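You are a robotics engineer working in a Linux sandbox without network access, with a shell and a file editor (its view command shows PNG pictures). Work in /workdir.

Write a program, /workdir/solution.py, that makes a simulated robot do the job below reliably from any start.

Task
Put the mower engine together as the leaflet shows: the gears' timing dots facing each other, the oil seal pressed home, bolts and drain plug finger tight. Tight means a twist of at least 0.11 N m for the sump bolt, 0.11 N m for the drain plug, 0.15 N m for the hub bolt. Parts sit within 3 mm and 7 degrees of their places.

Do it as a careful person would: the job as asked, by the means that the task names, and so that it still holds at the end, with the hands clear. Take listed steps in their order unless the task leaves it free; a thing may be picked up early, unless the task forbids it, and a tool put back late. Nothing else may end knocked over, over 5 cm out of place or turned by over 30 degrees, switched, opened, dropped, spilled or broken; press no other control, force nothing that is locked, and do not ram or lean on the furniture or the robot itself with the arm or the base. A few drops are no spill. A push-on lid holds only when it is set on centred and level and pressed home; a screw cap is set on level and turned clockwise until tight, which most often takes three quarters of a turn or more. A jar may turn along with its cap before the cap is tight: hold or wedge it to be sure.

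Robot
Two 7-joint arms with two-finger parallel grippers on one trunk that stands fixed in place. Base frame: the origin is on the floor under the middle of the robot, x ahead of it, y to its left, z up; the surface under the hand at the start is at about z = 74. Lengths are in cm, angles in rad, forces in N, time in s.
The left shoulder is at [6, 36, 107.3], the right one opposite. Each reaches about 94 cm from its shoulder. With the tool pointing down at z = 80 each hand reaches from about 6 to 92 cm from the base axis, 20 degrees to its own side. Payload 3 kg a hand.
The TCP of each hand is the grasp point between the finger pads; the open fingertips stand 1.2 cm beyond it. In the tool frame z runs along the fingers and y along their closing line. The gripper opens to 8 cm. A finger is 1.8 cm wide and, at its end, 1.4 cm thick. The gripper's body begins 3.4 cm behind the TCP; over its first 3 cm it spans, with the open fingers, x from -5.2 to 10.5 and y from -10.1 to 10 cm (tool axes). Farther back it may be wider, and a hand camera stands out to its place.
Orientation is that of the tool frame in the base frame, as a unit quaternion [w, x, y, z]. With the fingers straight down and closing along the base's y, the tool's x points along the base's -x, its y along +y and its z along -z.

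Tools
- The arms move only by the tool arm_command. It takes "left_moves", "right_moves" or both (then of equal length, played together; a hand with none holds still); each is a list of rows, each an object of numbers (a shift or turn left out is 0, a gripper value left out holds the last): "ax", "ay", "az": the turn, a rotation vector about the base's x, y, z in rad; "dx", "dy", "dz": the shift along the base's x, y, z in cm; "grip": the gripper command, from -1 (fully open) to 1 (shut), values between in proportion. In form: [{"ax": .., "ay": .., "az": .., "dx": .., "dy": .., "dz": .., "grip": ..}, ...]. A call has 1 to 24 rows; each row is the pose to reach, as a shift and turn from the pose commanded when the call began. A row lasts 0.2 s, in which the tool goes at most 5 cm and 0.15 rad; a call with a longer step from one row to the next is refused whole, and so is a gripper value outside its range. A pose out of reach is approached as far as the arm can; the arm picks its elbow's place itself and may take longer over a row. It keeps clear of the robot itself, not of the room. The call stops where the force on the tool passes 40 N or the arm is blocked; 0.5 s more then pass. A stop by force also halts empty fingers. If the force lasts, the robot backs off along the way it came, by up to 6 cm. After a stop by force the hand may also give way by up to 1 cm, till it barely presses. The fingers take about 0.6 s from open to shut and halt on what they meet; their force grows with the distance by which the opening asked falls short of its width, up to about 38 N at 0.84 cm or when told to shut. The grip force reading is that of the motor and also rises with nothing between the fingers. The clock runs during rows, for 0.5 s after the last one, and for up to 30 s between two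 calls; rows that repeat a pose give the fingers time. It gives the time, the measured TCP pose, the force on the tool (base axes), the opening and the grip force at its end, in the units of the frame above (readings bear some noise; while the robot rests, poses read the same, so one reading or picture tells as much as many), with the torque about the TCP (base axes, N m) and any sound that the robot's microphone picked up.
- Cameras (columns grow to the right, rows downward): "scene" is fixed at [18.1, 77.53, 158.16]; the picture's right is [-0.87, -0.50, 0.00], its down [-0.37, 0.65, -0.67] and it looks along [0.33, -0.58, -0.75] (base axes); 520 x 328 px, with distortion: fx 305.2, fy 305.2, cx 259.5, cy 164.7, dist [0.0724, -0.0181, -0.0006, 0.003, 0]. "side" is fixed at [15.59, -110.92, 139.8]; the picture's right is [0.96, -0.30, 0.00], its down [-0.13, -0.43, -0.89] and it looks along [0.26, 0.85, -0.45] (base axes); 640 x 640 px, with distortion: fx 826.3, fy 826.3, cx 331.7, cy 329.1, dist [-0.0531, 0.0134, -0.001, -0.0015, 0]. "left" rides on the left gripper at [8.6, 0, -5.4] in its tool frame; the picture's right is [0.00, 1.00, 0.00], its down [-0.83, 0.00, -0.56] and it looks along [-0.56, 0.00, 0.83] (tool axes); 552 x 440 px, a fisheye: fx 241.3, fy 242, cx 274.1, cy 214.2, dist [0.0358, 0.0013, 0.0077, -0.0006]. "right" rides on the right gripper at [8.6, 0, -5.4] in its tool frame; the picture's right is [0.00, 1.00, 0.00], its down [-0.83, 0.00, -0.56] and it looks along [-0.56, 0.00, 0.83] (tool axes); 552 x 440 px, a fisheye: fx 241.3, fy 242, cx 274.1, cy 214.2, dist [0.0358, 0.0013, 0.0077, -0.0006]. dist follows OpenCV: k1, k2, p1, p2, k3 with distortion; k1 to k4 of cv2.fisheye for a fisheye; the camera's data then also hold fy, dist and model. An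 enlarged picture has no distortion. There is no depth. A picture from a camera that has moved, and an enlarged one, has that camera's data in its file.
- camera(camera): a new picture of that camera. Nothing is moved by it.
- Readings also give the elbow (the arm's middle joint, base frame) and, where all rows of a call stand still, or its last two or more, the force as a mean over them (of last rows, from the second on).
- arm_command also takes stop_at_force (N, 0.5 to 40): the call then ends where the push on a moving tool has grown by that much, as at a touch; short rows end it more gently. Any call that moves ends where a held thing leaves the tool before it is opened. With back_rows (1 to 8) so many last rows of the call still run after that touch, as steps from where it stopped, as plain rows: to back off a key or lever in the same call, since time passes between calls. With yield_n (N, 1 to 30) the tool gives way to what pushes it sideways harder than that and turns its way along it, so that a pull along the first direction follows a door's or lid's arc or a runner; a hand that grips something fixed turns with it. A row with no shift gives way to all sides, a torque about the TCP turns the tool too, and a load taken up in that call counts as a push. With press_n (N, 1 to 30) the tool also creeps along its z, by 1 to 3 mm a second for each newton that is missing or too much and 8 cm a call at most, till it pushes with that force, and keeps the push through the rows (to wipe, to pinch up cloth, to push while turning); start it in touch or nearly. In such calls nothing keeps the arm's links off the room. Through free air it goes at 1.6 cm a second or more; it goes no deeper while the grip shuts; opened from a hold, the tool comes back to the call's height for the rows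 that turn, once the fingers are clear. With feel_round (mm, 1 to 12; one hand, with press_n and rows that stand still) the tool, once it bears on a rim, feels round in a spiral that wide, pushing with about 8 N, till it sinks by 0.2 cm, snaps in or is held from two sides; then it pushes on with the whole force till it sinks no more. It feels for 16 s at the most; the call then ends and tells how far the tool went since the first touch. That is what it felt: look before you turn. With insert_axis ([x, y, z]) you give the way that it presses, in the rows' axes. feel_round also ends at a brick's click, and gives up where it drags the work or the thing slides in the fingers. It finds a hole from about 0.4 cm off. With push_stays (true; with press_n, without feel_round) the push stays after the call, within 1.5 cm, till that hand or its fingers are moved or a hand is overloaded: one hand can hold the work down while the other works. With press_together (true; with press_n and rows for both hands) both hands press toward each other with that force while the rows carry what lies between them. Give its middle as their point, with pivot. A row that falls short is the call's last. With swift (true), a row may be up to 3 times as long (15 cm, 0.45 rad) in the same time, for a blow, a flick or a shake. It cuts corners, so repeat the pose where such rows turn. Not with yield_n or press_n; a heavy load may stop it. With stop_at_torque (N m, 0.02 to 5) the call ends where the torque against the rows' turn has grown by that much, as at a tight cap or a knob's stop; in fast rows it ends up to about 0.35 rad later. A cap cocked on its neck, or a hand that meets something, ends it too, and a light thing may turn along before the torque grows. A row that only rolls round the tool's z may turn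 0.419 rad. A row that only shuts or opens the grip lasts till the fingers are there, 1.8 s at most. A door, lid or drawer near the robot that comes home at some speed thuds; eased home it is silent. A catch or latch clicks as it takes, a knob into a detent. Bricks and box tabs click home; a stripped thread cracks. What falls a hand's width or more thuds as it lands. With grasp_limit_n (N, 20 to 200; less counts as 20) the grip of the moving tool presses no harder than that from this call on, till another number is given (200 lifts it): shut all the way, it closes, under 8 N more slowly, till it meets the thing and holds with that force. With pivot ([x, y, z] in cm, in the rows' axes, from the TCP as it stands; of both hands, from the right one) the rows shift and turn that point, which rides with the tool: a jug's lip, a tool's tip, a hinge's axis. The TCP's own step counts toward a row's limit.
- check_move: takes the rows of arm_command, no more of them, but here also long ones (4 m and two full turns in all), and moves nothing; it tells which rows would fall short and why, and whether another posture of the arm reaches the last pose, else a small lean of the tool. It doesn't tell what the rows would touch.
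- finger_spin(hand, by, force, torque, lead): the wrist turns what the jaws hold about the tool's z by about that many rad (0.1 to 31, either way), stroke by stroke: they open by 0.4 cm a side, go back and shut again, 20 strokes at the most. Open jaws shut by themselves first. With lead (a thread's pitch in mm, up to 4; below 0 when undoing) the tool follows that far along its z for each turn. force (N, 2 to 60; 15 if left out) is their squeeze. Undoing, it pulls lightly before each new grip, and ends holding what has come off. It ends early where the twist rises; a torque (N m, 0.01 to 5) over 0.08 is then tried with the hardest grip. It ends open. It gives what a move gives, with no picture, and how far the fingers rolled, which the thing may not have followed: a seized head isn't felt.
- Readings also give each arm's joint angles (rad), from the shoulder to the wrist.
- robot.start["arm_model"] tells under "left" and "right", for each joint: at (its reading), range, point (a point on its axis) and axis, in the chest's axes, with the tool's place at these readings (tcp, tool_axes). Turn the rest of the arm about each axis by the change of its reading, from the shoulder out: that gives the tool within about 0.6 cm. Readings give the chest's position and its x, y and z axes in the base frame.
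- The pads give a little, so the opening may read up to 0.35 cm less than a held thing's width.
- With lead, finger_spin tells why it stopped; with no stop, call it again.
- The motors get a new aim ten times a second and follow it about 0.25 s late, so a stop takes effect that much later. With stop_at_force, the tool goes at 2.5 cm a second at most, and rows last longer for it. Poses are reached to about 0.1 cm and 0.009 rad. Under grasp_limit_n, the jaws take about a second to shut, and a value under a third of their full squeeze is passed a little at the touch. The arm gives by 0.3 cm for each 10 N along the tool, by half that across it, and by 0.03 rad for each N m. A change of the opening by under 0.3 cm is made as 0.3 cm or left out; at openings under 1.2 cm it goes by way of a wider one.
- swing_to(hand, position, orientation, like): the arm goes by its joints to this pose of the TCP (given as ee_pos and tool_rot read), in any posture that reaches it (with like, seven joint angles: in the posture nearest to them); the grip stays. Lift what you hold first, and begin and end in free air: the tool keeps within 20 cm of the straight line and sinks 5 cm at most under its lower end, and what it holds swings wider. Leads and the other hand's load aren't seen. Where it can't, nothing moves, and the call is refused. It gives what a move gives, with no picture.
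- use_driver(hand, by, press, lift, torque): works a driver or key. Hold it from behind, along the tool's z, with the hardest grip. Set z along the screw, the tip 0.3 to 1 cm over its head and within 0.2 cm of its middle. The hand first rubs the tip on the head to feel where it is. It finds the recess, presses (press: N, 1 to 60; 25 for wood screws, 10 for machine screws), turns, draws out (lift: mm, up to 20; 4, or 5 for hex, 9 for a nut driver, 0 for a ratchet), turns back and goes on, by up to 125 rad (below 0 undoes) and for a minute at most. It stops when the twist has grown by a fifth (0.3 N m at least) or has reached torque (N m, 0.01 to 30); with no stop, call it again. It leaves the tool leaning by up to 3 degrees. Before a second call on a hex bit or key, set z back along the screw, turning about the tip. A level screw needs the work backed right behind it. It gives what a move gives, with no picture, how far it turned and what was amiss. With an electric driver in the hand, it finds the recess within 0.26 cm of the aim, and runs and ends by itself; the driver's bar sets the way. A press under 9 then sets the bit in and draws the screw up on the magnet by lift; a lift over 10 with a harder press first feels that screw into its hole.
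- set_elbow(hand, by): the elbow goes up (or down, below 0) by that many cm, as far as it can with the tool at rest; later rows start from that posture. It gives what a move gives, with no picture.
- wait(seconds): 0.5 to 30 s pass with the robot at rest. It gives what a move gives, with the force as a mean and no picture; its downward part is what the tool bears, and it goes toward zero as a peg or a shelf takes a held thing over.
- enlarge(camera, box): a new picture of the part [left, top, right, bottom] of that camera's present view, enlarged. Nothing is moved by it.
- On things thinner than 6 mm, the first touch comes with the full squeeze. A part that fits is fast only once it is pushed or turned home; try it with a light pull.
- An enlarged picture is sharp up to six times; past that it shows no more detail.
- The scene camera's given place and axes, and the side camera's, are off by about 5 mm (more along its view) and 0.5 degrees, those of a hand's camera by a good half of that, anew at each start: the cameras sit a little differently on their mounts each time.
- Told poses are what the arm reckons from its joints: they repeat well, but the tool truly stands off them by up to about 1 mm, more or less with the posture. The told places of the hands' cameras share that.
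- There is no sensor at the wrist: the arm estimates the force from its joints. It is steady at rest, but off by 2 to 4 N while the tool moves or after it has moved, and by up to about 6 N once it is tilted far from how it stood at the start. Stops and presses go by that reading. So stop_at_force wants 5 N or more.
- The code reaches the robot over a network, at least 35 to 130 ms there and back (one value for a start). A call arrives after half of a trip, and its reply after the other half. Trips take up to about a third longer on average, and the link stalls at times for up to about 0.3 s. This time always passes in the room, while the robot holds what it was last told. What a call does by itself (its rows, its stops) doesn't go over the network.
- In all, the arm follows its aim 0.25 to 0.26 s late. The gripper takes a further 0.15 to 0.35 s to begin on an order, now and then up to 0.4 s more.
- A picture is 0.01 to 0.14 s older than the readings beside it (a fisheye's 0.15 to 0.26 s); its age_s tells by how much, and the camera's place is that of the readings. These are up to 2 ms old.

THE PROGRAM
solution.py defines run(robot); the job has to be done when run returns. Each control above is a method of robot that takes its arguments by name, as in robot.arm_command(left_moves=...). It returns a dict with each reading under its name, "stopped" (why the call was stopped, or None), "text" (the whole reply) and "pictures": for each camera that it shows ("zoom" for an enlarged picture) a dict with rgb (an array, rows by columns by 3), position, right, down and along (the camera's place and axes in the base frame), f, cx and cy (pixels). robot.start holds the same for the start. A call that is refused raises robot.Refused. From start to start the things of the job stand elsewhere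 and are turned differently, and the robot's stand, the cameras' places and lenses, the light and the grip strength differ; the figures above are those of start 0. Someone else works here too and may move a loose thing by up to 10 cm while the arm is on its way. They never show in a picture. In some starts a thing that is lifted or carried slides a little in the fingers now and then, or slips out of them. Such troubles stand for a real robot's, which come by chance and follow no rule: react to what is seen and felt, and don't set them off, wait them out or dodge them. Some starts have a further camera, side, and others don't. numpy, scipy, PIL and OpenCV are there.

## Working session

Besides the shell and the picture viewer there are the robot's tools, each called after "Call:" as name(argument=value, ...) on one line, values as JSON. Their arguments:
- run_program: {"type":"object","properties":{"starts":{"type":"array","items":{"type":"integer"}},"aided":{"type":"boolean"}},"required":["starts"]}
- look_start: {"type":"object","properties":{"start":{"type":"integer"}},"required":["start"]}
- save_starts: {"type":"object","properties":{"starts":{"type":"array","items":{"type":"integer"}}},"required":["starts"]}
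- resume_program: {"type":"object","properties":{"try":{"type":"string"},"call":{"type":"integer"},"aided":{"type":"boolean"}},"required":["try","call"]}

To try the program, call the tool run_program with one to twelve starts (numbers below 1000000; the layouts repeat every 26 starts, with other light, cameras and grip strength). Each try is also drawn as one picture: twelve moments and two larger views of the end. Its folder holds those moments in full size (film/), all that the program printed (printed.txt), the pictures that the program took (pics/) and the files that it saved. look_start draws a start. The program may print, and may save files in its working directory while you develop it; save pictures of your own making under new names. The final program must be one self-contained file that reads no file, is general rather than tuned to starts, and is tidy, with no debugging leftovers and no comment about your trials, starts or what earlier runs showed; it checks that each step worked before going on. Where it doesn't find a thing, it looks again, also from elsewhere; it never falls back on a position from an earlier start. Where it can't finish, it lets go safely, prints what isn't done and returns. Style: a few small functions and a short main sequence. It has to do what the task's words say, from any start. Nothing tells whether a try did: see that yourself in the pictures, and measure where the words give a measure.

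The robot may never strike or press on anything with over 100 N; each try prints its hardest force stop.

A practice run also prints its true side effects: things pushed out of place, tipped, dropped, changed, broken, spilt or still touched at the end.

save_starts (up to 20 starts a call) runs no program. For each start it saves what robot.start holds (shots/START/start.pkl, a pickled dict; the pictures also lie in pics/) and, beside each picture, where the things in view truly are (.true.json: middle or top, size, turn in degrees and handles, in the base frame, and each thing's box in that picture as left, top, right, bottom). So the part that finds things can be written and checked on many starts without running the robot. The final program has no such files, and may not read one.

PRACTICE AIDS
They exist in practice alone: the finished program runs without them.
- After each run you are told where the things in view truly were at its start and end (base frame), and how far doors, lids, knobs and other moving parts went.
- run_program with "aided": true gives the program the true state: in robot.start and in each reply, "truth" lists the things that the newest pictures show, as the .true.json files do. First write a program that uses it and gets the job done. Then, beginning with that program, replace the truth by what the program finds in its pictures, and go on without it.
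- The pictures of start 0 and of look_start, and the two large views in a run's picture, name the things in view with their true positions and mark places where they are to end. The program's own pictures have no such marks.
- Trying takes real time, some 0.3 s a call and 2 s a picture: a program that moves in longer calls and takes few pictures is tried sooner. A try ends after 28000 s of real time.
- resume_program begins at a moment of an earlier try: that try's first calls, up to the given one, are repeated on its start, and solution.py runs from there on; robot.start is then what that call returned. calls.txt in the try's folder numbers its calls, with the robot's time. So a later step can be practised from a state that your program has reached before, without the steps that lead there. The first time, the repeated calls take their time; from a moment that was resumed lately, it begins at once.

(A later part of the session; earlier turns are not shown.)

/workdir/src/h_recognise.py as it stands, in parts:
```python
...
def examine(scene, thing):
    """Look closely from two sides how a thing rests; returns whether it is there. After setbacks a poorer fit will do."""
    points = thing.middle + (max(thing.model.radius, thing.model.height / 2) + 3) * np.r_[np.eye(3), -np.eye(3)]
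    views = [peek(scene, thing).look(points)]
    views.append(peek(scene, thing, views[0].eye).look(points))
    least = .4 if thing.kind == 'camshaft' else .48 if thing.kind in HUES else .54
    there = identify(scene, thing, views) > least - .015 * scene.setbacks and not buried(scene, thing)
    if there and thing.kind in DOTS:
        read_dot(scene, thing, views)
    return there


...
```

```bash
cd /workdir && sed -i "s/least = .4 if thing.kind == 'camshaft' else .48 if thing.kind in HUES else .54/least = .38 if thing.kind == 'camshaft' else .46 if thing.kind in HUES else .52/" src/h_recognise.py && grep -n "least = " src/h_recognise.py && cat src/e_planning.py
```

```text
201:    least = .38 if thing.kind == 'camshaft' else .46 if thing.kind in HUES else .52


# ------------------------------------------------------------------------------------- planning

BENCH_LEVEL, CRUISE = 74, 34
Fit = collections.namedtuple('Fit', 'seats mouth tips width drop spins play least_drop', defaults=(24, .8, 0))
FITS = {  # where a part sits and first meets the engine; how it is gripped, and how far it may slide down by itself
    'crank gear': Fit([(0, 0, 7)], 18.15, 1.28, 3.1, 1.3, 1),
    'camshaft': Fit([(*CAM, 2.4)], 4.1, 6.2, 1.44, .3, 1),
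    'strainer': Fit([(*STRAINER, 5.8)], 7.22, 1.9, 2, .3),
    'governor gear': Fit([(*GOVERNOR, 7)], 10, 1.3, 1.6, .6, 16),
    'washer': Fit([(0, 0, 9.2)], 18.15, .05, 3.8, 1),
    'spool': Fit([(*GOVERNOR, 9.05)], 10, .45, 1.3, .4),
    'dowel': Fit([(*at, 6.8) for at in DOWEL_HOLES], 8, 1.45, 1, .2),
    'gasket': Fit([(0, 0, 8)], 9.2, -.7, .87, .95, 1),
    'cover': Fit([(0, 0, 8.12)], 16.6, 3.5, 4.36, .3, 1),
    'sump bolt': Fit([(*at, 7.72) for at in BOLT_HOLES], 11.1, 4.58, 1.25, 2.5, 24, 1.2, 1.8),
    'drain plug': Fit([(*DRAIN, 11.2)], 11.6, 1.62, 1.7, .2, 6),
    'seal': Fit([(0, 0, 13)], 18.15, .36, .55, 5),
    'pulley': Fit([(0, 0, 13.9)], 18.15, .6, 4.8, 1),
    'hub': Fit([(0, 0, 15.7)], 18.15, 1.9, 5.2, .3),
    'hub bolt': Fit([(0, 0, 17.6)], 18.9, 2.76, 1.6, .6),
}
THREADED, SOFT, FIXTURES = ('sump bolt', 'drain plug', 'hub bolt'), ('gasket', 'seal'), ('case', 'racks')
FASTENERS = (*THREADED, 'seal')
TILTS = (0, 15, -15, 30, -30, 40, -40, 50, -50, 58)
COVER_WEIGHT = (-1.6, 2.4, 0)
PROD = 'shut on the head of a sump bolt'  # in place of an opening: the bolt serves as a thin, long finger
Grasps = collections.namedtuple('Grasps', 'tools cost width opening ends', defaults=[None])
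Plan = collections.namedtuple('Plan', 'cost hand grasp width opening fetch_joints seat seat_joints', defaults=[None])


class Thing:
    """A part, a fixture or an unknown obstacle, and where it is."""

    def __init__(self, kind, frame, model=None):
        self.kind, self.frame, self.model = kind, frame, model or MODELS[kind]
        self.seated = self.fast = False

    @property
    def place(self):
        return self.frame[:3, 3]

    @property
    def middle(self):
        return carry(self.frame, self.model.height / 2 * Z)

    @property
    def foot(self):
        """The point under the middle that is as low as the thing reaches."""
        return np.r_[self.middle[:2], self.place[2] - self.model.tipped(tilt_of(self.frame))[2, 3]]

    @property
    def upright(self):
        return tilt_of(self.frame) < .1

    @property
    def lying(self):
        """Whether it is a bolt on its side."""
        return self.kind in THREADED and .6 < tilt_of(self.frame) < 2.4

    @property
    def resting(self):
        """Whether it is tilted as it would be on a bare floor."""
        return abs(np.array(self.model.rests) - tilt_of(self.frame)).min() < .01

    @property
    def round(self):
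        return FITS[self.kind].spins == 24 and self.kind not in THREADED

    def reversed(self, frame):
        """The frame with the thing turned end for end."""
        return frame @ pose(self.model.height * Z, turn(math.pi * X))

    def rolls(self, frame):
        """The frame with each turn that a hexagon head may have."""
        return frame @ spins(60)[range(-5, 5) if self.kind in THREADED else [0]]

    def blocks(self):
        """Upright prisms from the floor up that cover the thing."""
        lean = math.sin(tilt_of(self.frame))
        for prism in self.model.prisms:
            ends = carry(self.frame, [(x, y, z) for x, y, _ in prism.circles for z in (prism.low, prism.high)])
            radii = np.repeat(prism.circles[:, 2], 2) + .14 * (isinstance(prism, Gear) or self.kind == 'racks')
            circles = np.c_[ends[:, :2], radii][::1 if lean > .1 else 2]
            yield Prism(circles, 0, (ends[:, 2] + lean * radii).max(), None if lean > .1 else prism.wall)

    def corners(self, margin):
        """Points round the thing, to aim a picture at."""
        middles = carry(self.frame, [(x, y, z) for prism in self.model.prisms for x, y, _ in prism.circles
                                     for z in (prism.low, prism.high)])
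        radii = np.array([r for prism in self.model.prisms for r in prism.circles[:, 2] for _ in range(2)])
        ways = np.r_[np.eye(3), -np.eye(3)] @ self.frame[:3, :3].T
        reach = radii[:, None] * [1, 1, 0, 1, 1, 0] + margin
        return (middles[:, None] + reach[..., None] * ways).reshape(-1, 3)


@functools.cache
def hand_skin(opening):
    """Points on the hand, each with the room that it needs."""
    if opening is PROD:
        fit = FITS['sump bolt']
        bolt = carry(inv(upright_grasp(fit.tips, 0)), MODELS['sump bolt'].skin(.35))
        return np.r_[np.c_[bolt, np.full(len(bolt), .1)], hand_skin(fit.width)]
    pads = Model(fingers(opening)).skin(.35)
    return np.r_[np.c_[pads, np.where(pads[:, 2] > -1, .03, .12)], np.c_[BODY_SKIN, np.full(len(BODY_SKIN), .3)]]


def sides(blocks, points, reach):
    """For each block near the points: the block, which points, and their level distance from it."""
    order = points[:, 2].argsort()
    x, y, z = points[order].T.copy()
    for block in blocks:
        near = np.flatnonzero(abs(x[:z.searchsorted(block.high + reach)] - block.middle[0]) < block.radius + reach)
        near = order[near[abs(y[near] - block.middle[1]) < block.radius + reach]]
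        if len(near):
            yield block, near, block.gap(points[near])


def crowding(blocks, points, room, steep=np.inf):
    """A cost for each set of points: it grows as they near the blocks, and steeply where one lacks its room."""
    count, size = points.shape[:2]
    points, cost = points.reshape(-1, 3), np.zeros(count)
    for block, near, side in sides(blocks, points, 2 + room.max()):
        gaps = np.full(count, 9.)
        np.minimum.at(gaps, near // size, corner_distance(side, points[near, 2] - block.high) - room[near % size])
        cost += np.where(gaps < 0, 1 + steep * (abs(gaps) + .1), np.exp(-abs(gaps) / .4))
    return cost


def hand_crowding(blocks, tools, opening, costs=0.):
    """Adds the crowding of the open hand to the costs of poses; a few of its points weed out most poses first."""
    skin, crowd = hand_skin(opening), np.where(np.isfinite(costs), np.zeros(len(tools)), np.inf)
    for points in (skin[::23], skin):
        free = np.isfinite(crowd)
        crowd[free] = crowding(blocks, spread(tools[free], points), points[:, 3]) if free.any() else 0
    return costs + crowd


def lift_needed(blocks, points, room):
    """How far each set of points has to rise for every point to have its room above the blocks."""
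    count, size = points.shape[:2]
    points, lift = points.reshape(-1, 3), np.zeros(count)
    for block, near, side in sides(blocks, points, room.max()):
        need = room[near % size]
        np.maximum.at(lift, near // size, (side < need) * (block.high + need - points[near, 2]))
    return lift


def snagged(thing, tools, opening):
    """Which poses the open hand can't come straight down to without touching a thing."""
    points, hit = spread(inv(thing.frame) @ tools, hand_skin(opening)), np.zeros(len(tools), bool)
    for lift in (0, .5, 1, 1.7, 2.6, 4):
        above = points + lift * thing.frame[2, :3]
        near = np.nonzero(abs(above).max(-1) < max(thing.model.radius, thing.model.height))
        hit[near[0][thing.model.distance(above[near]) < 0]] = True
    return hit


def spread(tools, points):
    return points[:, :3] @ tools[:, :3, :3].mT + tools[:, None, :3, 3]


def raised(frames, lifts):
    frames = frames.copy()
    frames[..., 2, 3] += lifts
    return frames


def spins(count):
    return np.array([flat(0, 0, 0, k * 2 * math.pi / count) for k in range(count)])


def upright_grasp(tips, tilt):
    """The tool over the z axis, leaning about its closing line, with its lowest corner at a height."""
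    low, aside = 1.2 * math.cos(tilt) + .9 * abs(math.sin(tilt)), 1.2 * abs(math.sin(tilt)) - .9 * math.cos(tilt)
    return pose((math.copysign(max(aside, 0), tilt), 0, tips + low), turn(tilt * Y)) @ DOWN


def band_grips(model):
    """Frames on the band of a soft ring, away from any ears, with their y axis across it."""
    rim, out = next(model.prisms[0].outlines(min(.8, 4 / model.radius)))
    middles = rim - out * model.prisms[0].wall / 2
    free = np.all([np.ones(len(rim)), *(ear.beside(middles) > .9 for ear in model.prisms[1:])], 0)
    return np.array([flat(*at, heading(way) + side * math.pi / 2)
                     for at, way in zip(middles[free], out[free]) for side in (-1, 1)])


@functools.cache
def top_grasps(kind):
    """Grasps of a part from its upper end."""
    fit, soft, own, families = FITS[kind], kind in SOFT, list(Thing(kind, np.eye(4)).blocks()), []
    sides = band_grips(MODELS[kind]) if soft else spins(12)[1::2] if kind in THREADED else spins(24)
    for short, tilt in itertools.product((0, .35)[:1 + (fit.tips < 0)], np.radians(TILTS[3 * soft:])):
        tools = sides @ upright_grasp(fit.tips + short, tilt)
        sag = .6 * abs(tools[:, :3, 1] @ np.cross(COVER_WEIGHT, Z)) * (kind == 'cover')
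        costs = 2 * abs(tilt) + 4 * short + sag + hand_crowding(own, tools, fit.width + .9)
        families.append(Grasps(tools, costs, fit.width, fit.width + .9))
    return families


def lying_grasps(thing, floor):
    """Grasps of a bolt, by its shank or its head, that leave its tip free."""
    shank, flange = thing.model.prisms[1:3]
    local = inv(flat(*thing.place[:2], floor + .08, heading(thing.frame[:3, 2]))) @ thing.frame
    crest, face = carry(local, (0, 0, flange.low))[0] - flange.radius * local[2, 2], carry(local, (0, 0, flange.high))
    for lean in np.radians([50, 40, 30, 15, 0]):
        grasps = upright_grasp(0, lean) @ spins(2)
        corner = carry(grasps[0], (-.9, 0, 1.2))[0]
        if shank.high > 4:
            x = crest - .2 - corner - (2 * flange.radius - .2) * math.tan(lean)
            yield Grasps(inv(local) @ flat(x, 0) @ grasps, 2 * abs(lean - .4), 2 * shank.radius, 2 * shank.radius + .9)
        if lean:
            x, z = face[0] + .1 + 1.8 * math.cos(lean) - corner, max(0, face[2] - 1.8 * math.sin(lean))
            width, cost = FITS[thing.kind].width, 1.5 + .7 * (shank.high > 4) + 2 * abs(lean - .6)
            yield Grasps(inv(local) @ flat(x, 0, z) @ grasps, cost, width, width + .9)


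def pinched(tools, points, margin):
    """Which of the points lie between the pads, grown by a margin, and their span along the closing line."""
    x, y, z = np.moveaxis(spread(inv(tools), points), -1, 0)
    between = (abs(x) < .9 + margin) & (z < 1.2 + margin)
    return between, np.where(between, y, 9).min(1), np.where(between, y, -9).max(1)


def rough_grasps(thing, floor, chance, square, count=1200):
    """Random grasps across and along a thing, however it rests; only square ones are sure to hold it as it is."""
    along, skew, lean, roll, offset, lift = chance.uniform(-1, 1, (6, count, 1))
    side, length, tilted = np.arange(count)[:, None] % 6, thing.model.height, math.sin(tilt_of(thing.frame)) > .1
    yaw, free, thin = math.pi * (side + skew), tilted and not square, tilted and thing.middle[2] < floor + 1.2
    endwise, lean = (side < 2) & free, 1.15 * np.cbrt(lean) if square else .95 * lean
    skew, roll = free * np.where(endwise, .15, .8) * skew ** 3, free * np.where(endwise, .15, .45) * roll ** 3
    yaw = heading(thing.frame[:3, 2]) + skew + math.pi * (side + endwise / 2) if tilted else yaw
    tools = np.tile(np.eye(4), (count, 1, 1))
    tools[:, :3, :3] = axes = turn(yaw * Z) @ turn(roll * X) @ turn(lean * Y) @ DOWN[:3, :3]
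    tools[:, :3, 3] = carry(thing.frame, (.5 + .55 * along) * length * Z)
    tools[:, :3, 3] += .9 * offset * axes[..., 0] - (.6 + .4 * square * lift) * axes[..., 2]
    lowest = floor + .08 + abs(axes[:, 2]) @ (.9, 2.4, 1.2)
    tools[:, 2, 3] = lowest + .5 * lift[:, 0] ** 4 if thin else np.maximum(lowest, tools[:, 2, 3])
    skin = carry(thing.frame, thing.model.skin(max(.25, thing.model.radius / 10)))
    (_, low, high), (_, firm_low, firm_high) = pinched(tools, skin, .12), pinched(tools, skin, -.12)
    tools[:, :3, 3] += axes[..., 1] * ((low + high) / 2)[:, None]
    held = length * pinched(tools, carry(thing.frame, np.linspace(0, length, 50)[:, None] * Z), -.05)[0].mean(1)
    costs = (3 * abs(np.sin(2 * skew)) + abs(lean) + 3 * abs(roll) + abs(along) + endwise)[:, 0] + 1.5 / (held + .05)
    firm = (held > min(.25, length / 4)) & (firm_high - firm_low > high - low - .1 - .5 * abs(skew[:, 0]))
    firm &= (skin @ axes[..., 2].T).min(0) - (tools[:, :3, 3] * axes[..., 2]).sum(1) > -3.1
    openings = np.ceil((high - low + .45 + .3 * square) / .25) * .25
    for opening in np.unique(openings[firm & (openings < 8)]):
        some = firm & (openings == opening)
        yield Grasps(inv(thing.frame) @ tools[some], costs[some], None, opening)


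def put_down(thing, grasps, tilt):
    """The grasps, with the thing's frames over the origin of a floor: as it is, or at a tilt with the hand on top."""
    frames = np.array([shifted(thing.frame, -thing.foot) if tilt is None else
                       thing.model.tipped(tilt) @ flat(0, 0, 0, -heading(tool[:3, 2])) for tool in grasps.tools])
    skin = hand_skin(grasps.opening)
    lifts = np.maximum(0, (skin[:, 3] + .03 - spread(frames @ grasps.tools, skin)[..., 2]).max(1))
    return grasps._replace(cost=grasps.cost + np.where(lifts < .4, 3 * lifts, np.inf), ends=raised(frames, lifts))


def righting_tilts(thing):
    """Tilts to let a tumbled thing go at, so that it comes to rest nearer to upright; the best first."""
    model, now = thing.model, tilt_of(thing.frame)
    ends = {tilt: max(model.settled(tilt - .2), model.settled(tilt + min(.2, .6 * tilt)))
            for tilt in (*model.rests, .15, *LEANS[25::25])}
    tilts = [tilt for tilt, end in ends.items() if end < now - .1 and abs(tilt - end) < .9 and now - tilt < 1.8]
    return sorted(tilts, key=lambda tilt: (ends[tilt], abs(tilt - ends[tilt])))[:8]


def rough_pushes(thing, floor, finger, over, draws):
    """Poses with one fingertip beside a thing or just over its crest, by seven numbers each; they end pushed along."""
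    (opening, side), (yaw, lean, roll, course, gap, lift, along) = finger, draws.T[..., None]
    tools, ways = np.tile(np.eye(4), (len(draws), 1, 1)), turn(math.pi * course * Z)[..., 0]
    tools[:, :3, :3] = turn(math.pi * yaw * Z) @ turn(.7 * roll * X) @ turn(1.15 * lean * Y) @ DOWN[:3, :3]
    hand = hand_skin(opening)[:-len(BODY_SKIN)]
    pad = spread(tools, hand[hand[:, 2] > 4] if opening is PROD else Model(fingers(opening)[3 * side:][:1]).skin(.35))
    lowest = pad[..., 2].min(1, keepdims=True)
    tips = np.c_[np.average(pad[..., :2], 1, (pad[..., 2:] < lowest[:, None] + .5 - .4 * over) * np.ones(2)), lowest]
    skin = thing.model.skin(max(.5, thing.model.radius / 8))
    skin = carry(thing.frame, skin[skin[:, 2].argsort()])
    spots = skin[((norm(skin[:, None, :2] - skin[:, :2], axis=-1) < .6) * (skin[:, 2] - skin[:, 2:])).max(1) < (.08 if over else 99)]
    spots, gap = spots[((along[:, 0] + 1) / 2 * len(spots)).astype(int)], .15 + .15 * gap if over else 1.5 + gap
    spots[:, 2] = spots[:, 2] + .3 if over else floor + .12 + lift[:, 0] ** 4 * np.maximum(0, spots[:, 2] - floor - .4)
    tools[:, :3, 3] = spots - tips - gap * ways
    askew = abs(np.cross(ways, spots - skin.mean(0))[:, 2]) / max(thing.model.radius, thing.model.height / 2)
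    ends, tools = pose() + np.zeros((len(draws), 1, 1)), inv(thing.frame) @ tools
    ends[:, :3, 3] = (2.5 + gap) * ways - .5 * over * Z
    grazing = np.maximum(0, .15 - thing.model.distance(spread(tools, hand[::7])).min(1))
    skimming = 3 if over else 2 * np.clip(spots[:, 2] - thing.middle[2] + .4, 0, 1)
    costs = 5 * askew + abs(lean[:, 0]) + abs(roll[:, 0]) + 20 * grazing + skimming + (opening is PROD)
    return Grasps(tools, costs, None, opening, ends @ thing.frame)


def bred(cost_of, chance, size, count=300):
    """Rows of size numbers between -1 and 1, bred from random ones for low cost."""
    draws = chance.uniform(-1, 1, (2 * count, size))
    for step in np.geomspace(.25, .04, 8):
        best = draws[cost_of(draws).argsort()[:count // 6]]
        draws = (np.r_[best, best.repeat(5, 0) + chance.normal(0, step, (5 * len(best), size))] + 1) % 2 - 1
    return draws


class Scene:
    """What is known of the bench, and the hands that work on it."""

    def __init__(self, hands):
        self.hands, self.things, self.level = hands, [], BENCH_LEVEL
        self.bench = self.case = self.bare = self.task = self.trail = None
        self.just_seen, self.setbacks, self.chance = False, 0, np.random.default_rng(0)

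    def place_engine(self, bench):
        self.bench, self.level, self.case, self.trail = bench, bench[2, 3], Thing('case', bench, CASE), bench[:3, 3]
        self.things = [self.case, Thing('racks', bench, RACKS)]

    def loose(self, *kinds):
        return [thing for thing in self.things if thing.kind in (kinds or FITS) and not thing.seated]

    def fitted(self, kind):
        return [thing for thing in self.things if thing.kind == kind and thing.seated]

    def unfastened(self, kind):
        """The parts of a kind that stand in their seats but have yet to be tightened or pressed home."""
        return [thing for at in FITS[kind].seats if kind in FASTENERS for thing in self.fitted(kind)
                if not thing.fast and norm((thing.place - carry(self.bench, at))[:2]) < 1]

    def seats(self, kind):
        """The seats for a kind of part that are still empty."""
        seats = [self.bench @ flat(*at) for at in FITS[kind].seats]
        return [seat for seat in seats if not any(norm((thing.frame - seat)[:2, 3]) < 1 for thing in self.fitted(kind))]

    def whim(self, size=None):
        """Random costs that grow with the setbacks, so that a failed way isn't just tried again."""
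        return min(self.setbacks, 4) * self.chance.random(size)

    def blocks(self, but=None):
        """The bench top and all things but one; where that one is seen a hair below the top, the top is as low."""
        top = box(-200, 200, -200, 200, 0, np.clip(but.foot[2], self.level - .2, self.level) if but else self.level)
        return [top, *(block for thing in self.things if thing is not but for block in thing.blocks())]

    def screens(self, but=None):
        return [(thing.model, thing.frame) for thing in self.things if thing is not but]

    def floor(self, feet):
        """The height of the fixed thing that a loose one stands on, given its foot."""
        fixed = [block for thing in self.things if thing.seated or thing.kind in FIXTURES for block in thing.blocks()]
        return np.max([np.where((block.gap(feet) < .3) & (block.high < feet[..., 2] + .75), block.high, self.level)
                       for block in fixed], 0)

    def perch(self, hand, tools):
        """The poses at cruising height above these; far ones are drawn in a little."""
        tools, out = raised(tools, self.level + CRUISE - tools[..., 2, 3]), tools[..., :2, 3] - hand.arm.shoulder[:2]
        tools[..., :2, 3] -= unit(out) * np.clip(norm(out, axis=-1, keepdims=True) - 74, 0, 5)
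        return tools

    def reach(self, hand, tools, costs, blocks):
        """Adds the arm's strain to the costs of tool poses; gives the postures at cruising height too."""
        costs, joints, open_ones = costs.copy(), np.zeros((len(tools), 7)), np.flatnonzero(np.isfinite(costs))
        if len(open_ones):
            tools = tools[open_ones]
            low, strain = hand.arm.postures(tools)
            halfway, between = hand.arm.solve(raised(tools, self.level + 14 - tools[:, 2, 3]), low, 12)
            joints[open_ones], above = hand.arm.solve(self.perch(hand, tools), halfway, 20)
            crowd = crowding([hand.arm.other_shoulder, *blocks], hand.arm.balls(low), FOREARM[:, 2])
            costs[open_ones] += strain + (between + above) / 2 + crowd
        return costs, joints

    def releases(self, tools, fit, width, blocks):
        """The lowest tool poses above these that leave room for the fingers, shut and open; and their costs."""
        skin = np.r_[hand_skin(round(width - .1, 2)), hand_skin(fit.width + fit.play)]
        lifts = np.maximum(fit.least_drop, lift_needed(blocks, spread(tools, skin), skin[:, 3] + .1))
        tools = raised(tools, lifts)
        cost = hand_crowding(blocks, tools, fit.width + fit.play, np.where(lifts > fit.drop, np.inf, .3 * lifts))
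        return tools, cost + 3 * np.maximum(0, -tools[:, 2, 0] - .3)

    def fetches(self, thing, families):
        """For each hand and each family of grasps: what they cost, and the postures above them."""
        blocks = self.blocks(thing)
        screens = [block for block in blocks if 0 < block.distance(thing.middle) < 9 and block.high > thing.middle[2] + 2]
        for grasps in families:
            tools = thing.frame @ grasps.tools
            crowd = hand_crowding(blocks, tools, grasps.opening, grasps.cost)
            crowd = hand_crowding(blocks, tools, 0, crowd) if thing.kind in SOFT else crowd
            eyes = spread(raised(tools, 3.5), np.array([CAMERA_PLACE]))[:, 0]
            crowd += 2 * np.any([block.hides(eyes, thing.middle) for block in screens], 0)
            some = np.argsort(crowd)[:min(200, np.isfinite(crowd).sum())]
            crowd[np.setdiff1d(range(len(crowd)), some[~snagged(thing, tools[some], grasps.opening)][:80])] = np.inf
            for hand in self.hands:
                yield hand, grasps, *self.reach(hand, tools, crowd + self.whim() + self.whim(len(tools)), blocks)

    def plan(self, thing, seat, only=None):
        """The best way for a hand to bring a thing to a seat, or None; if only one hand may, it holds it in line."""
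        fit, blocks, best = FITS[thing.kind], self.blocks(thing), Plan(np.inf, *[None] * 7)
        families = lying_grasps(thing, self.floor(thing.foot)) if thing.lying else top_grasps(thing.kind)
        for hand, grasps, fetch, joints in self.fetches(thing, families[:1] if only else families):
            if fetch.min() < best.cost and only in (None, hand):
                count = len(fetch) if fit.spins == 1 else 2 if thing.lying else 1
                some = np.repeat([k for k in fetch.argsort()[:count] if fetch[k] < best.cost], fit.spins)
                tools = seat @ np.tile(spins(fit.spins), (len(some) // fit.spins, 1, 1)) @ grasps.tools[some]
                tools, cost = self.releases(tools, fit, grasps.width, blocks)
                cost, end_joints = self.reach(hand, tools, cost + fetch[some], blocks)
                k = cost.argmin()
                if cost[k] < best.cost:
                    grasp = grasps.tools[some[k]]
                    best = Plan(cost[k], hand, grasp, *grasps[2:4], joints[some[k]], tools[k] @ inv(grasp), end_joints[k])
        return best if best.hand else None

    def plan_upright(self, tips, opening, sweeps=(10,)):
        """The best hand, pose and posture with the fingertips at a point, and the first sweep that it can turn by."""
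        tools, blocks = pose(tips + 1.2 * Z) @ spins(72) @ DOWN, self.blocks()
        crowd = hand_crowding(blocks, tools, opening)
        reaches = [(hand, *self.reach(hand, tools, crowd, blocks)) for hand in self.hands]
        for sweep in sweeps:
            windows, options = (np.arange(72)[:, None] - np.arange(sweep // 5 + 1)) % 72, []
            for hand, costs, joints in reaches:
                jumps = abs(np.diff(joints[windows], axis=1)).max((1, 2)) > .6
                costs = np.where(jumps, np.inf, costs[windows].max(1) + costs[windows].mean(1))
                k = costs.argmin()
                options.append((costs[k] + .3 * (abs(hand.tool[1, 3]) > 55), hand, tools[k], joints[k]))
            cost, *way = min(options, key=lambda option: option[0])
            if cost < np.inf:
                return *way, rad(sweep)
        raise Trouble('no hand has room there')

    def room(self, thing, spots):
        """How far the spots are from all other things; low ones count as farther off."""
        return np.min([block.beside(spots) + 4 * (block.high < self.level + 4) for block in self.blocks(thing)[1:]], 0)

    def clearings(self, thing):
        """Spots of bare bench top, the roomiest and handiest first."""
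        spots, chosen = self.bare, []
        worth = 2 * np.minimum(self.room(thing, spots), thing.model.radius + 11) - .08 * norm(spots - thing.place, axis=1)
        worth -= .15 * abs(spots[:, 0] - 52) + .1 * abs(spots[:, 1]) + .8 * np.maximum(0, spots[:, 0].min() + 6 - spots[:, 0])
        for spot in spots[np.argsort(-worth)]:
            if len(chosen) < 5 and all(norm(spot - other) > 9 for other in chosen):
                chosen.append(spot)
        return chosen

    def draw(self, thing, deal, rounds):
        """Plans for the best few of the grasps that deal gives at random; hard places get more rounds."""
        plans = []
        for patience in range(rounds):
            plans += [Plan(costs[k], hand, grasps.tools[k], *grasps[2:4], joints[k], grasps.ends[k])
                      for hand, grasps, costs, joints in self.fetches(thing, deal())
                      for k in [costs.argmin()] if costs[k] < np.inf]
            if any(plan.cost < 3.5 + patience / 4 + self.setbacks for plan in plans):
                break
        return sorted(plans, key=lambda plan: plan.cost)[:3]

    def holds(self, thing, tilt=None):
        """Ways to take hold of a thing and to put it down again: as it is, or at a tilt."""
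        def deal():
            families = top_grasps(thing.kind) if big else rough_grasps(thing, floor, self.chance, tilt is not None)
            return (put_down(thing, grasps, tilt) for grasps in families)

        big, floor = thing.model.radius > 5, self.floor(thing.foot)
        return self.draw(thing, deal, 1 if big else 20 if tilt is None else 6)

    def within_reach(self, thing):
        """Whether a hand could take a thing to its seat or right it, as far as it is known how it will rest."""
        if thing.upright or thing.lying:
            return self.plan(thing, self.seats(thing.kind)[0])
        return not thing.resting or any(self.holds(thing, tilt) for tilt in righting_tilts(thing)[:3])

    def plan_shift(self, thing, tilt=None):
        """A way to set a thing down on bare bench top, at a tilt or so that it can go on from there."""
        start, blocks = thing.frame, self.blocks(thing)
        for plan, spot in itertools.product(self.holds(thing, tilt), self.clearings(thing)):
            frames = pose(spot) @ spins(12) @ plan.seat
            tools = frames @ plan.grasp
            costs, ends = self.reach(plan.hand, tools, hand_crowding(blocks, tools, plan.opening + .5), blocks)
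            for k in np.argsort(costs + abs(ends - plan.fetch_joints).max(1) / 4)[:min(3, np.isfinite(costs).sum())]:
                thing.frame = frames[k]
                onward, thing.frame = tilt is not None or self.within_reach(thing), start
                if onward:
                    return plan._replace(seat=frames[k], seat_joints=ends[k])
        return None

    def worth(self, thing, spots):
        """How good the spots are for a thing: roomy, within easy reach and near to the bare bench top."""
        far = np.min([norm((spots - hand.arm.shoulder)[:, :2], axis=1) for hand in self.hands], 0)
        off = norm(spots[:, None, :2] - self.bare[::3, :2], axis=-1).min(1)
        return np.minimum(self.room(thing, spots), 10) - np.maximum(0, far - 72) - np.maximum(0, off - 5)

    def plan_nudge(self, thing):
        """A way to move a thing a little towards a better spot with one fingertip, beside it or on it; or None."""
        def pushes(way, draws):
            grasps = rough_pushes(thing, floor, *way, draws)
            moves, skin = grasps.ends - thing.frame, hand_skin(grasps.opening)[::23]
            costs = grasps.cost + course_costs[((draws[:, 3] + 1) * 18).astype(int)]
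            for share in (0, 1):
                costs += crowding(blocks, spread((thing.frame + share * moves) @ grasps.tools, skin), skin[:, 3] + .2, 10) / 3
            return grasps._replace(cost=costs + 8 * np.maximum(0, -(thing.frame @ grasps.tools)[:, 0, 2] - .1))

        def deal():
            for way in [*itertools.product(((0, 0), (7.5, 0), (7.5, 1)), (False, True)), *[((PROD, 0), False)] * prods]:
                grasps = pushes(way, bred(lambda draws: pushes(way, draws).cost, self.chance, 7))
                costs = np.where(grasps.cost < np.percentile(grasps.cost, 40), grasps.cost, np.inf)
                for frames in (grasps.ends, (grasps.ends + thing.frame) / 2):
                    costs = hand_crowding(blocks, frames @ grasps.tools, grasps.opening, costs)
                yield grasps._replace(cost=costs)

        blocks, floor, ways = self.blocks(thing), self.floor(thing.foot), -3 * spins(72)[1::2, :3, 0]
        core, prods = carry(thing.frame, thing.model.skin(.5)), 3 * bool(self.unfastened('sump bolt'))
        core += .25 * unit(thing.middle - core)
        course_costs = 3 - self.worth(thing, thing.middle + ways) + self.worth(thing, thing.middle[None])
        for share in (.33, .66, 1):
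            course_costs += 3 * np.minimum(lift_needed(blocks, core + share * ways[:, None], np.zeros(len(core))), 1)
        return next(iter(self.draw(thing, deal, 3)), None)
```

```bash
cd /workdir && cat dev/z1.py; ls runs/058_start104/state_* | tr '\n' ' '; echo; ls runs/058_start124/state_* | tr '\n' ' '; cat src/z_main.py
```

```text
def run(robot):
    robot, scene = restore(robot, '/workdir/runs/051_start57/state_0394.pkl')
    try:
        scene.task = 'dowel'
        class S: pass
        sv = S(); sv.scene = scene
        for scene.setbacks in (1, 3, 4):
            for seat in scene.seats('dowel'):
                examine(scene, Thing('dowel', seat))
                Survey.confirm(sv, Thing('dowel', seat), .5)
        scene.setbacks = 0
        assemble(scene, 'dowel')
        for d in scene.fitted('dowel'):
            scene.things.remove(d)
            for scene.setbacks in (1, 4):
                examine(scene, Thing('dowel', d.frame))
            scene.things.append(d)
    except Exception: print('TROUBLE', _tb())
    print('SUM', _S['n'], [l.strip() for l in open('log.txt') if l.startswith(('Trouble'))])
runs/058_start104/state_0086.pkl runs/058_start104/state_0125.pkl runs/058_start104/state_0186.pkl runs/058_start104/state_0214.pkl runs/058_start104/state_0283.pkl runs/058_start104/state_0378.pkl runs/058_start104/state_0445.pkl runs/058_start104/state_0475.pkl runs/058_start104/state_0545.pkl runs/058_start104/state_0795.pkl runs/058_start104/state_0860.pkl runs/058_start104/state_0891.pkl runs/058_start104/state_0959.pkl runs/058_start104/state_1008.pkl runs/058_start104/state_1136.pkl runs/058_start104/state_1206.pkl runs/058_start104/state_1275.pkl runs/058_start104/state_1311.pkl runs/058_start104/state_1350.pkl runs/058_start104/state_1382.pkl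 runs/058_start104/state_1450.pkl runs/058_start104/state_1506.pkl runs/058_start104/state_1568.pkl runs/058_start104/state_1612.pkl runs/058_start104/state_1643.pkl runs/058_start104/state_1656.pkl runs/058_start104/state_1685.pkl runs/058_start104/state_1713.pkl runs/058_start104/state_1766.pkl 
runs/058_start124/state_0082.pkl runs/058_start124/state_0150.pkl runs/058_start124/state_0208.pkl runs/058_start124/state_0267.pkl runs/058_start124/state_0390.pkl runs/058_start124/state_0480.pkl runs/058_start124/state_0563.pkl runs/058_start124/state_0643.pkl 

# ----------------------------------------------------------------------------------------- main

def set_up(scene):
    """Find the engine, correct the cameras by it and find the parts."""
    scene.place_engine(find_case(scene))
    bench, views = calibrate(scene)
    scene.place_engine(bench)
    take_stock(scene, views)


def advance(scene, kind):
    """Do the next thing that the parts of a kind need."""
    if scene.seats(kind):
        install(scene, kind)
    else:
        thing = scene.unfastened(kind)[0]
        (tighten if kind in THREADED else press_seal)(scene, thing)
        thing.fast = True


def assemble(scene, kind):
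    scene.task = kind
    while scene.seats(kind) or scene.unfastened(kind):
        persist(advance, scene, kind)
    for dowel in scene.fitted('dowel') if kind == 'sump bolt' else []:
        with contextlib.suppress(Trouble):
            reseat_dowel(scene, dowel)


def run(robot):
    readings = dict(robot.start)
    scene, to_do = Scene([Hand(robot, name, readings) for name in ('left', 'right')]), list(FITS)
    try:
        persist(set_up, scene)
        while to_do:
            assemble(scene, to_do[0])
            to_do.pop(0)
        print('Done: the engine is together.')
    except MISHAPS as trouble:
        print(f'Not done: {", ".join(to_do)} ({trouble}).')
    with contextlib.suppress(*MISHAPS):
        withdraw(scene)
```

```bash
cd /workdir && cat dev/drops.py; cat dev/build.py; grep -n "def restore" -A25 dev/*.py | head -50; dev/lg 058_start104 540 800 'Trouble|STATE|drop|DROP|plan' 160 | head -40
```

```text
# dev only: let parts go on the way, to practise finding and taking them up again; no tightening
_rng = np.random.default_rng(); _D = dict(scene=None, at=None, seen=set())
_ferry, _glide = ferry, Hand.glide
def ferry(scene, hand, frame, joints):
    kind = hand.load.kind; key = (kind, len(scene.seats(kind))); _D['scene'], _D['at'] = scene, None
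    to_seat = norm((frame - scene.bench)[:2, 3]) < 13
    if to_seat and key not in _D['seen'] and time.time() - _D.setdefault('t0', time.time()) < 2400:
        _D['seen'].add(key)
        if _rng.random() < (.3 if kind == 'sump bolt' else .65):
            _D['at'] = _rng.integers(0, max(1, len(waypoints(scene, hand, frame, joints, 0)[0]) - 2))
    try: return _ferry(scene, hand, frame, joints)
    finally: _D['at'] = None
def _g(hand, goal, joints):
    scene = _D['scene']
    if hand.load and _D['at'] is not None:
        _D['at'] -= 1
        nxt = carry(goal @ inv(hand.grasp), hand.load.model.skin(.8))
        if _D['at'] < 0 or next(scene.case.blocks()).beside(nxt).min() < 1.5:
            print('DROP', hand.load.kind, np.round((hand.tool @ inv(hand.grasp))[:3, 3] - _S['origin'], 1))
            hand.grip(min(8, hand.opening + .8)); hand.grip(hand.opening); hand.aim, hand.origin = hand.tool, None
            raise Trouble(f'DROPPED {hand.load.kind}')
    return _glide(hand, goal, joints)
Hand.glide = _g
def tighten(scene, bolt): pass
ATTEMPTS = 6
"""build.py [experiment.py ...]: solution.py = src (+ prelude + experiment files)"""
import sys,glob
s=''.join(open(f).read() for f in sorted(glob.glob('/workdir/src/[a-z]_*.py')))
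if len(sys.argv)>1: s+=open('/workdir/dev/prelude.py').read()+''.join('\n'+open('/workdir/dev/'+f).read() for f in sys.argv[1:])
compile(s,'solution.py','exec'); open('/workdir/solution.py','w').write(s); print(len(s.split('\n')),'lines')
dev/prelude.py:78:def restore(robot, path):
dev/prelude.py-79-    st = pickle.load(open(path, 'rb')); _S['n'] = st['n']; _S['origin'] = st['bench'][:3, 3]
dev/prelude.py-80-    robot = Logged(robot, pickle.load(open(os.path.dirname(path) + '/start.pkl', 'rb')))
dev/prelude.py-81-    readings = dict(robot.start); hands = [Hand(robot, n, readings) for n in ('left', 'right')]
dev/prelude.py-82-    scene = load_scene(st, hands)
dev/prelude.py-83-    hands[0].call('wait', seconds=.5)
dev/prelude.py-84-    for h in hands: h.aim = h.tool
dev/prelude.py-85-    return robot, scene
dev/prelude.py-86-def _arg(a): return f'{a.kind}@{np.round(a.middle - _S["origin"], 1).tolist()}' + ('' if a.upright else f'/{np.degrees(tilt_of(a.frame)):.0f}') if isinstance(a, Thing) else a if isinstance(a, str) else f'{a.hand.name} cost {a.cost:.1f} w{a.width} o{a.opening} to {np.round(a.seat[:3,3]-_S["origin"],1).tolist()}/{np.degrees(tilt_of(a.seat)):.0f}' if isinstance(a, Plan) else f'{a:.2f}' if isinstance(a, float) else ''
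dev/prelude.py-87-def _trace(name, after=None):
dev/prelude.py-88-    f = globals()[name]
dev/prelude.py-89-    def g(scene, *a, **k):
dev/prelude.py-90-        print('>>', name, _S['n'], f't{_S.get("last", {}).get("t", 0):.0f}', *map(_arg, a)); r = f(scene, *a, **k)
dev/prelude.py-91-        if after: after(scene, r, *a)
dev/prelude.py-92-        return r
dev/prelude.py-93-    globals()[name] = g
dev/prelude.py-94-def _done(scene, r, *a):
dev/prelude.py-95-    truth(scene.hands[0].robot, '' if not a else (a[0] if isinstance(a[0], str) else a[0].kind).split()[0]) if _S.get('aided') else 0
dev/prelude.py-96-    checkpoint(scene, after=list(map(_arg, a)))
dev/prelude.py-97-def _stock(scene, r, *a):
dev/prelude.py-98-    print('STOCK', [_arg(t) for t in scene.things[2:] if not t.seated and t.kind != 'obstacle'], sum(t.kind == 'obstacle' for t in scene.things)); checkpoint(scene, after='stock')
dev/prelude.py-99-_trace('install', _done); _trace('tighten', lambda scene, r, t: (setattr(t, 'fast', True), _done(scene, r, t))); _trace('press_seal', lambda scene, r, t: (setattr(t, 'fast', True), _done(scene, r, t))); _trace('take_stock', _stock)
dev/prelude.py-100-_trace('gauge', lambda scene, r, hand, thing, *a: print(f'GAUGE {thing.kind} {r[0][2,3]-thing.place[2]:.2f} z {r[0][2,3]-scene.level:.2f} share {r[1]:.2f}'))
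dev/prelude.py-101-_trace('approach', lambda scene, r, *a: r or print('REPLAN'))
dev/prelude.py-102-for _n in ('pick', 'insert', 'shift', 'nudge', 'set_down', 'push', 'withdraw', 'reseat_dowel'): _trace(_n)
dev/prelude.py-103-_twist = Hand.twist
Trouble: the washer does not keep still.
```

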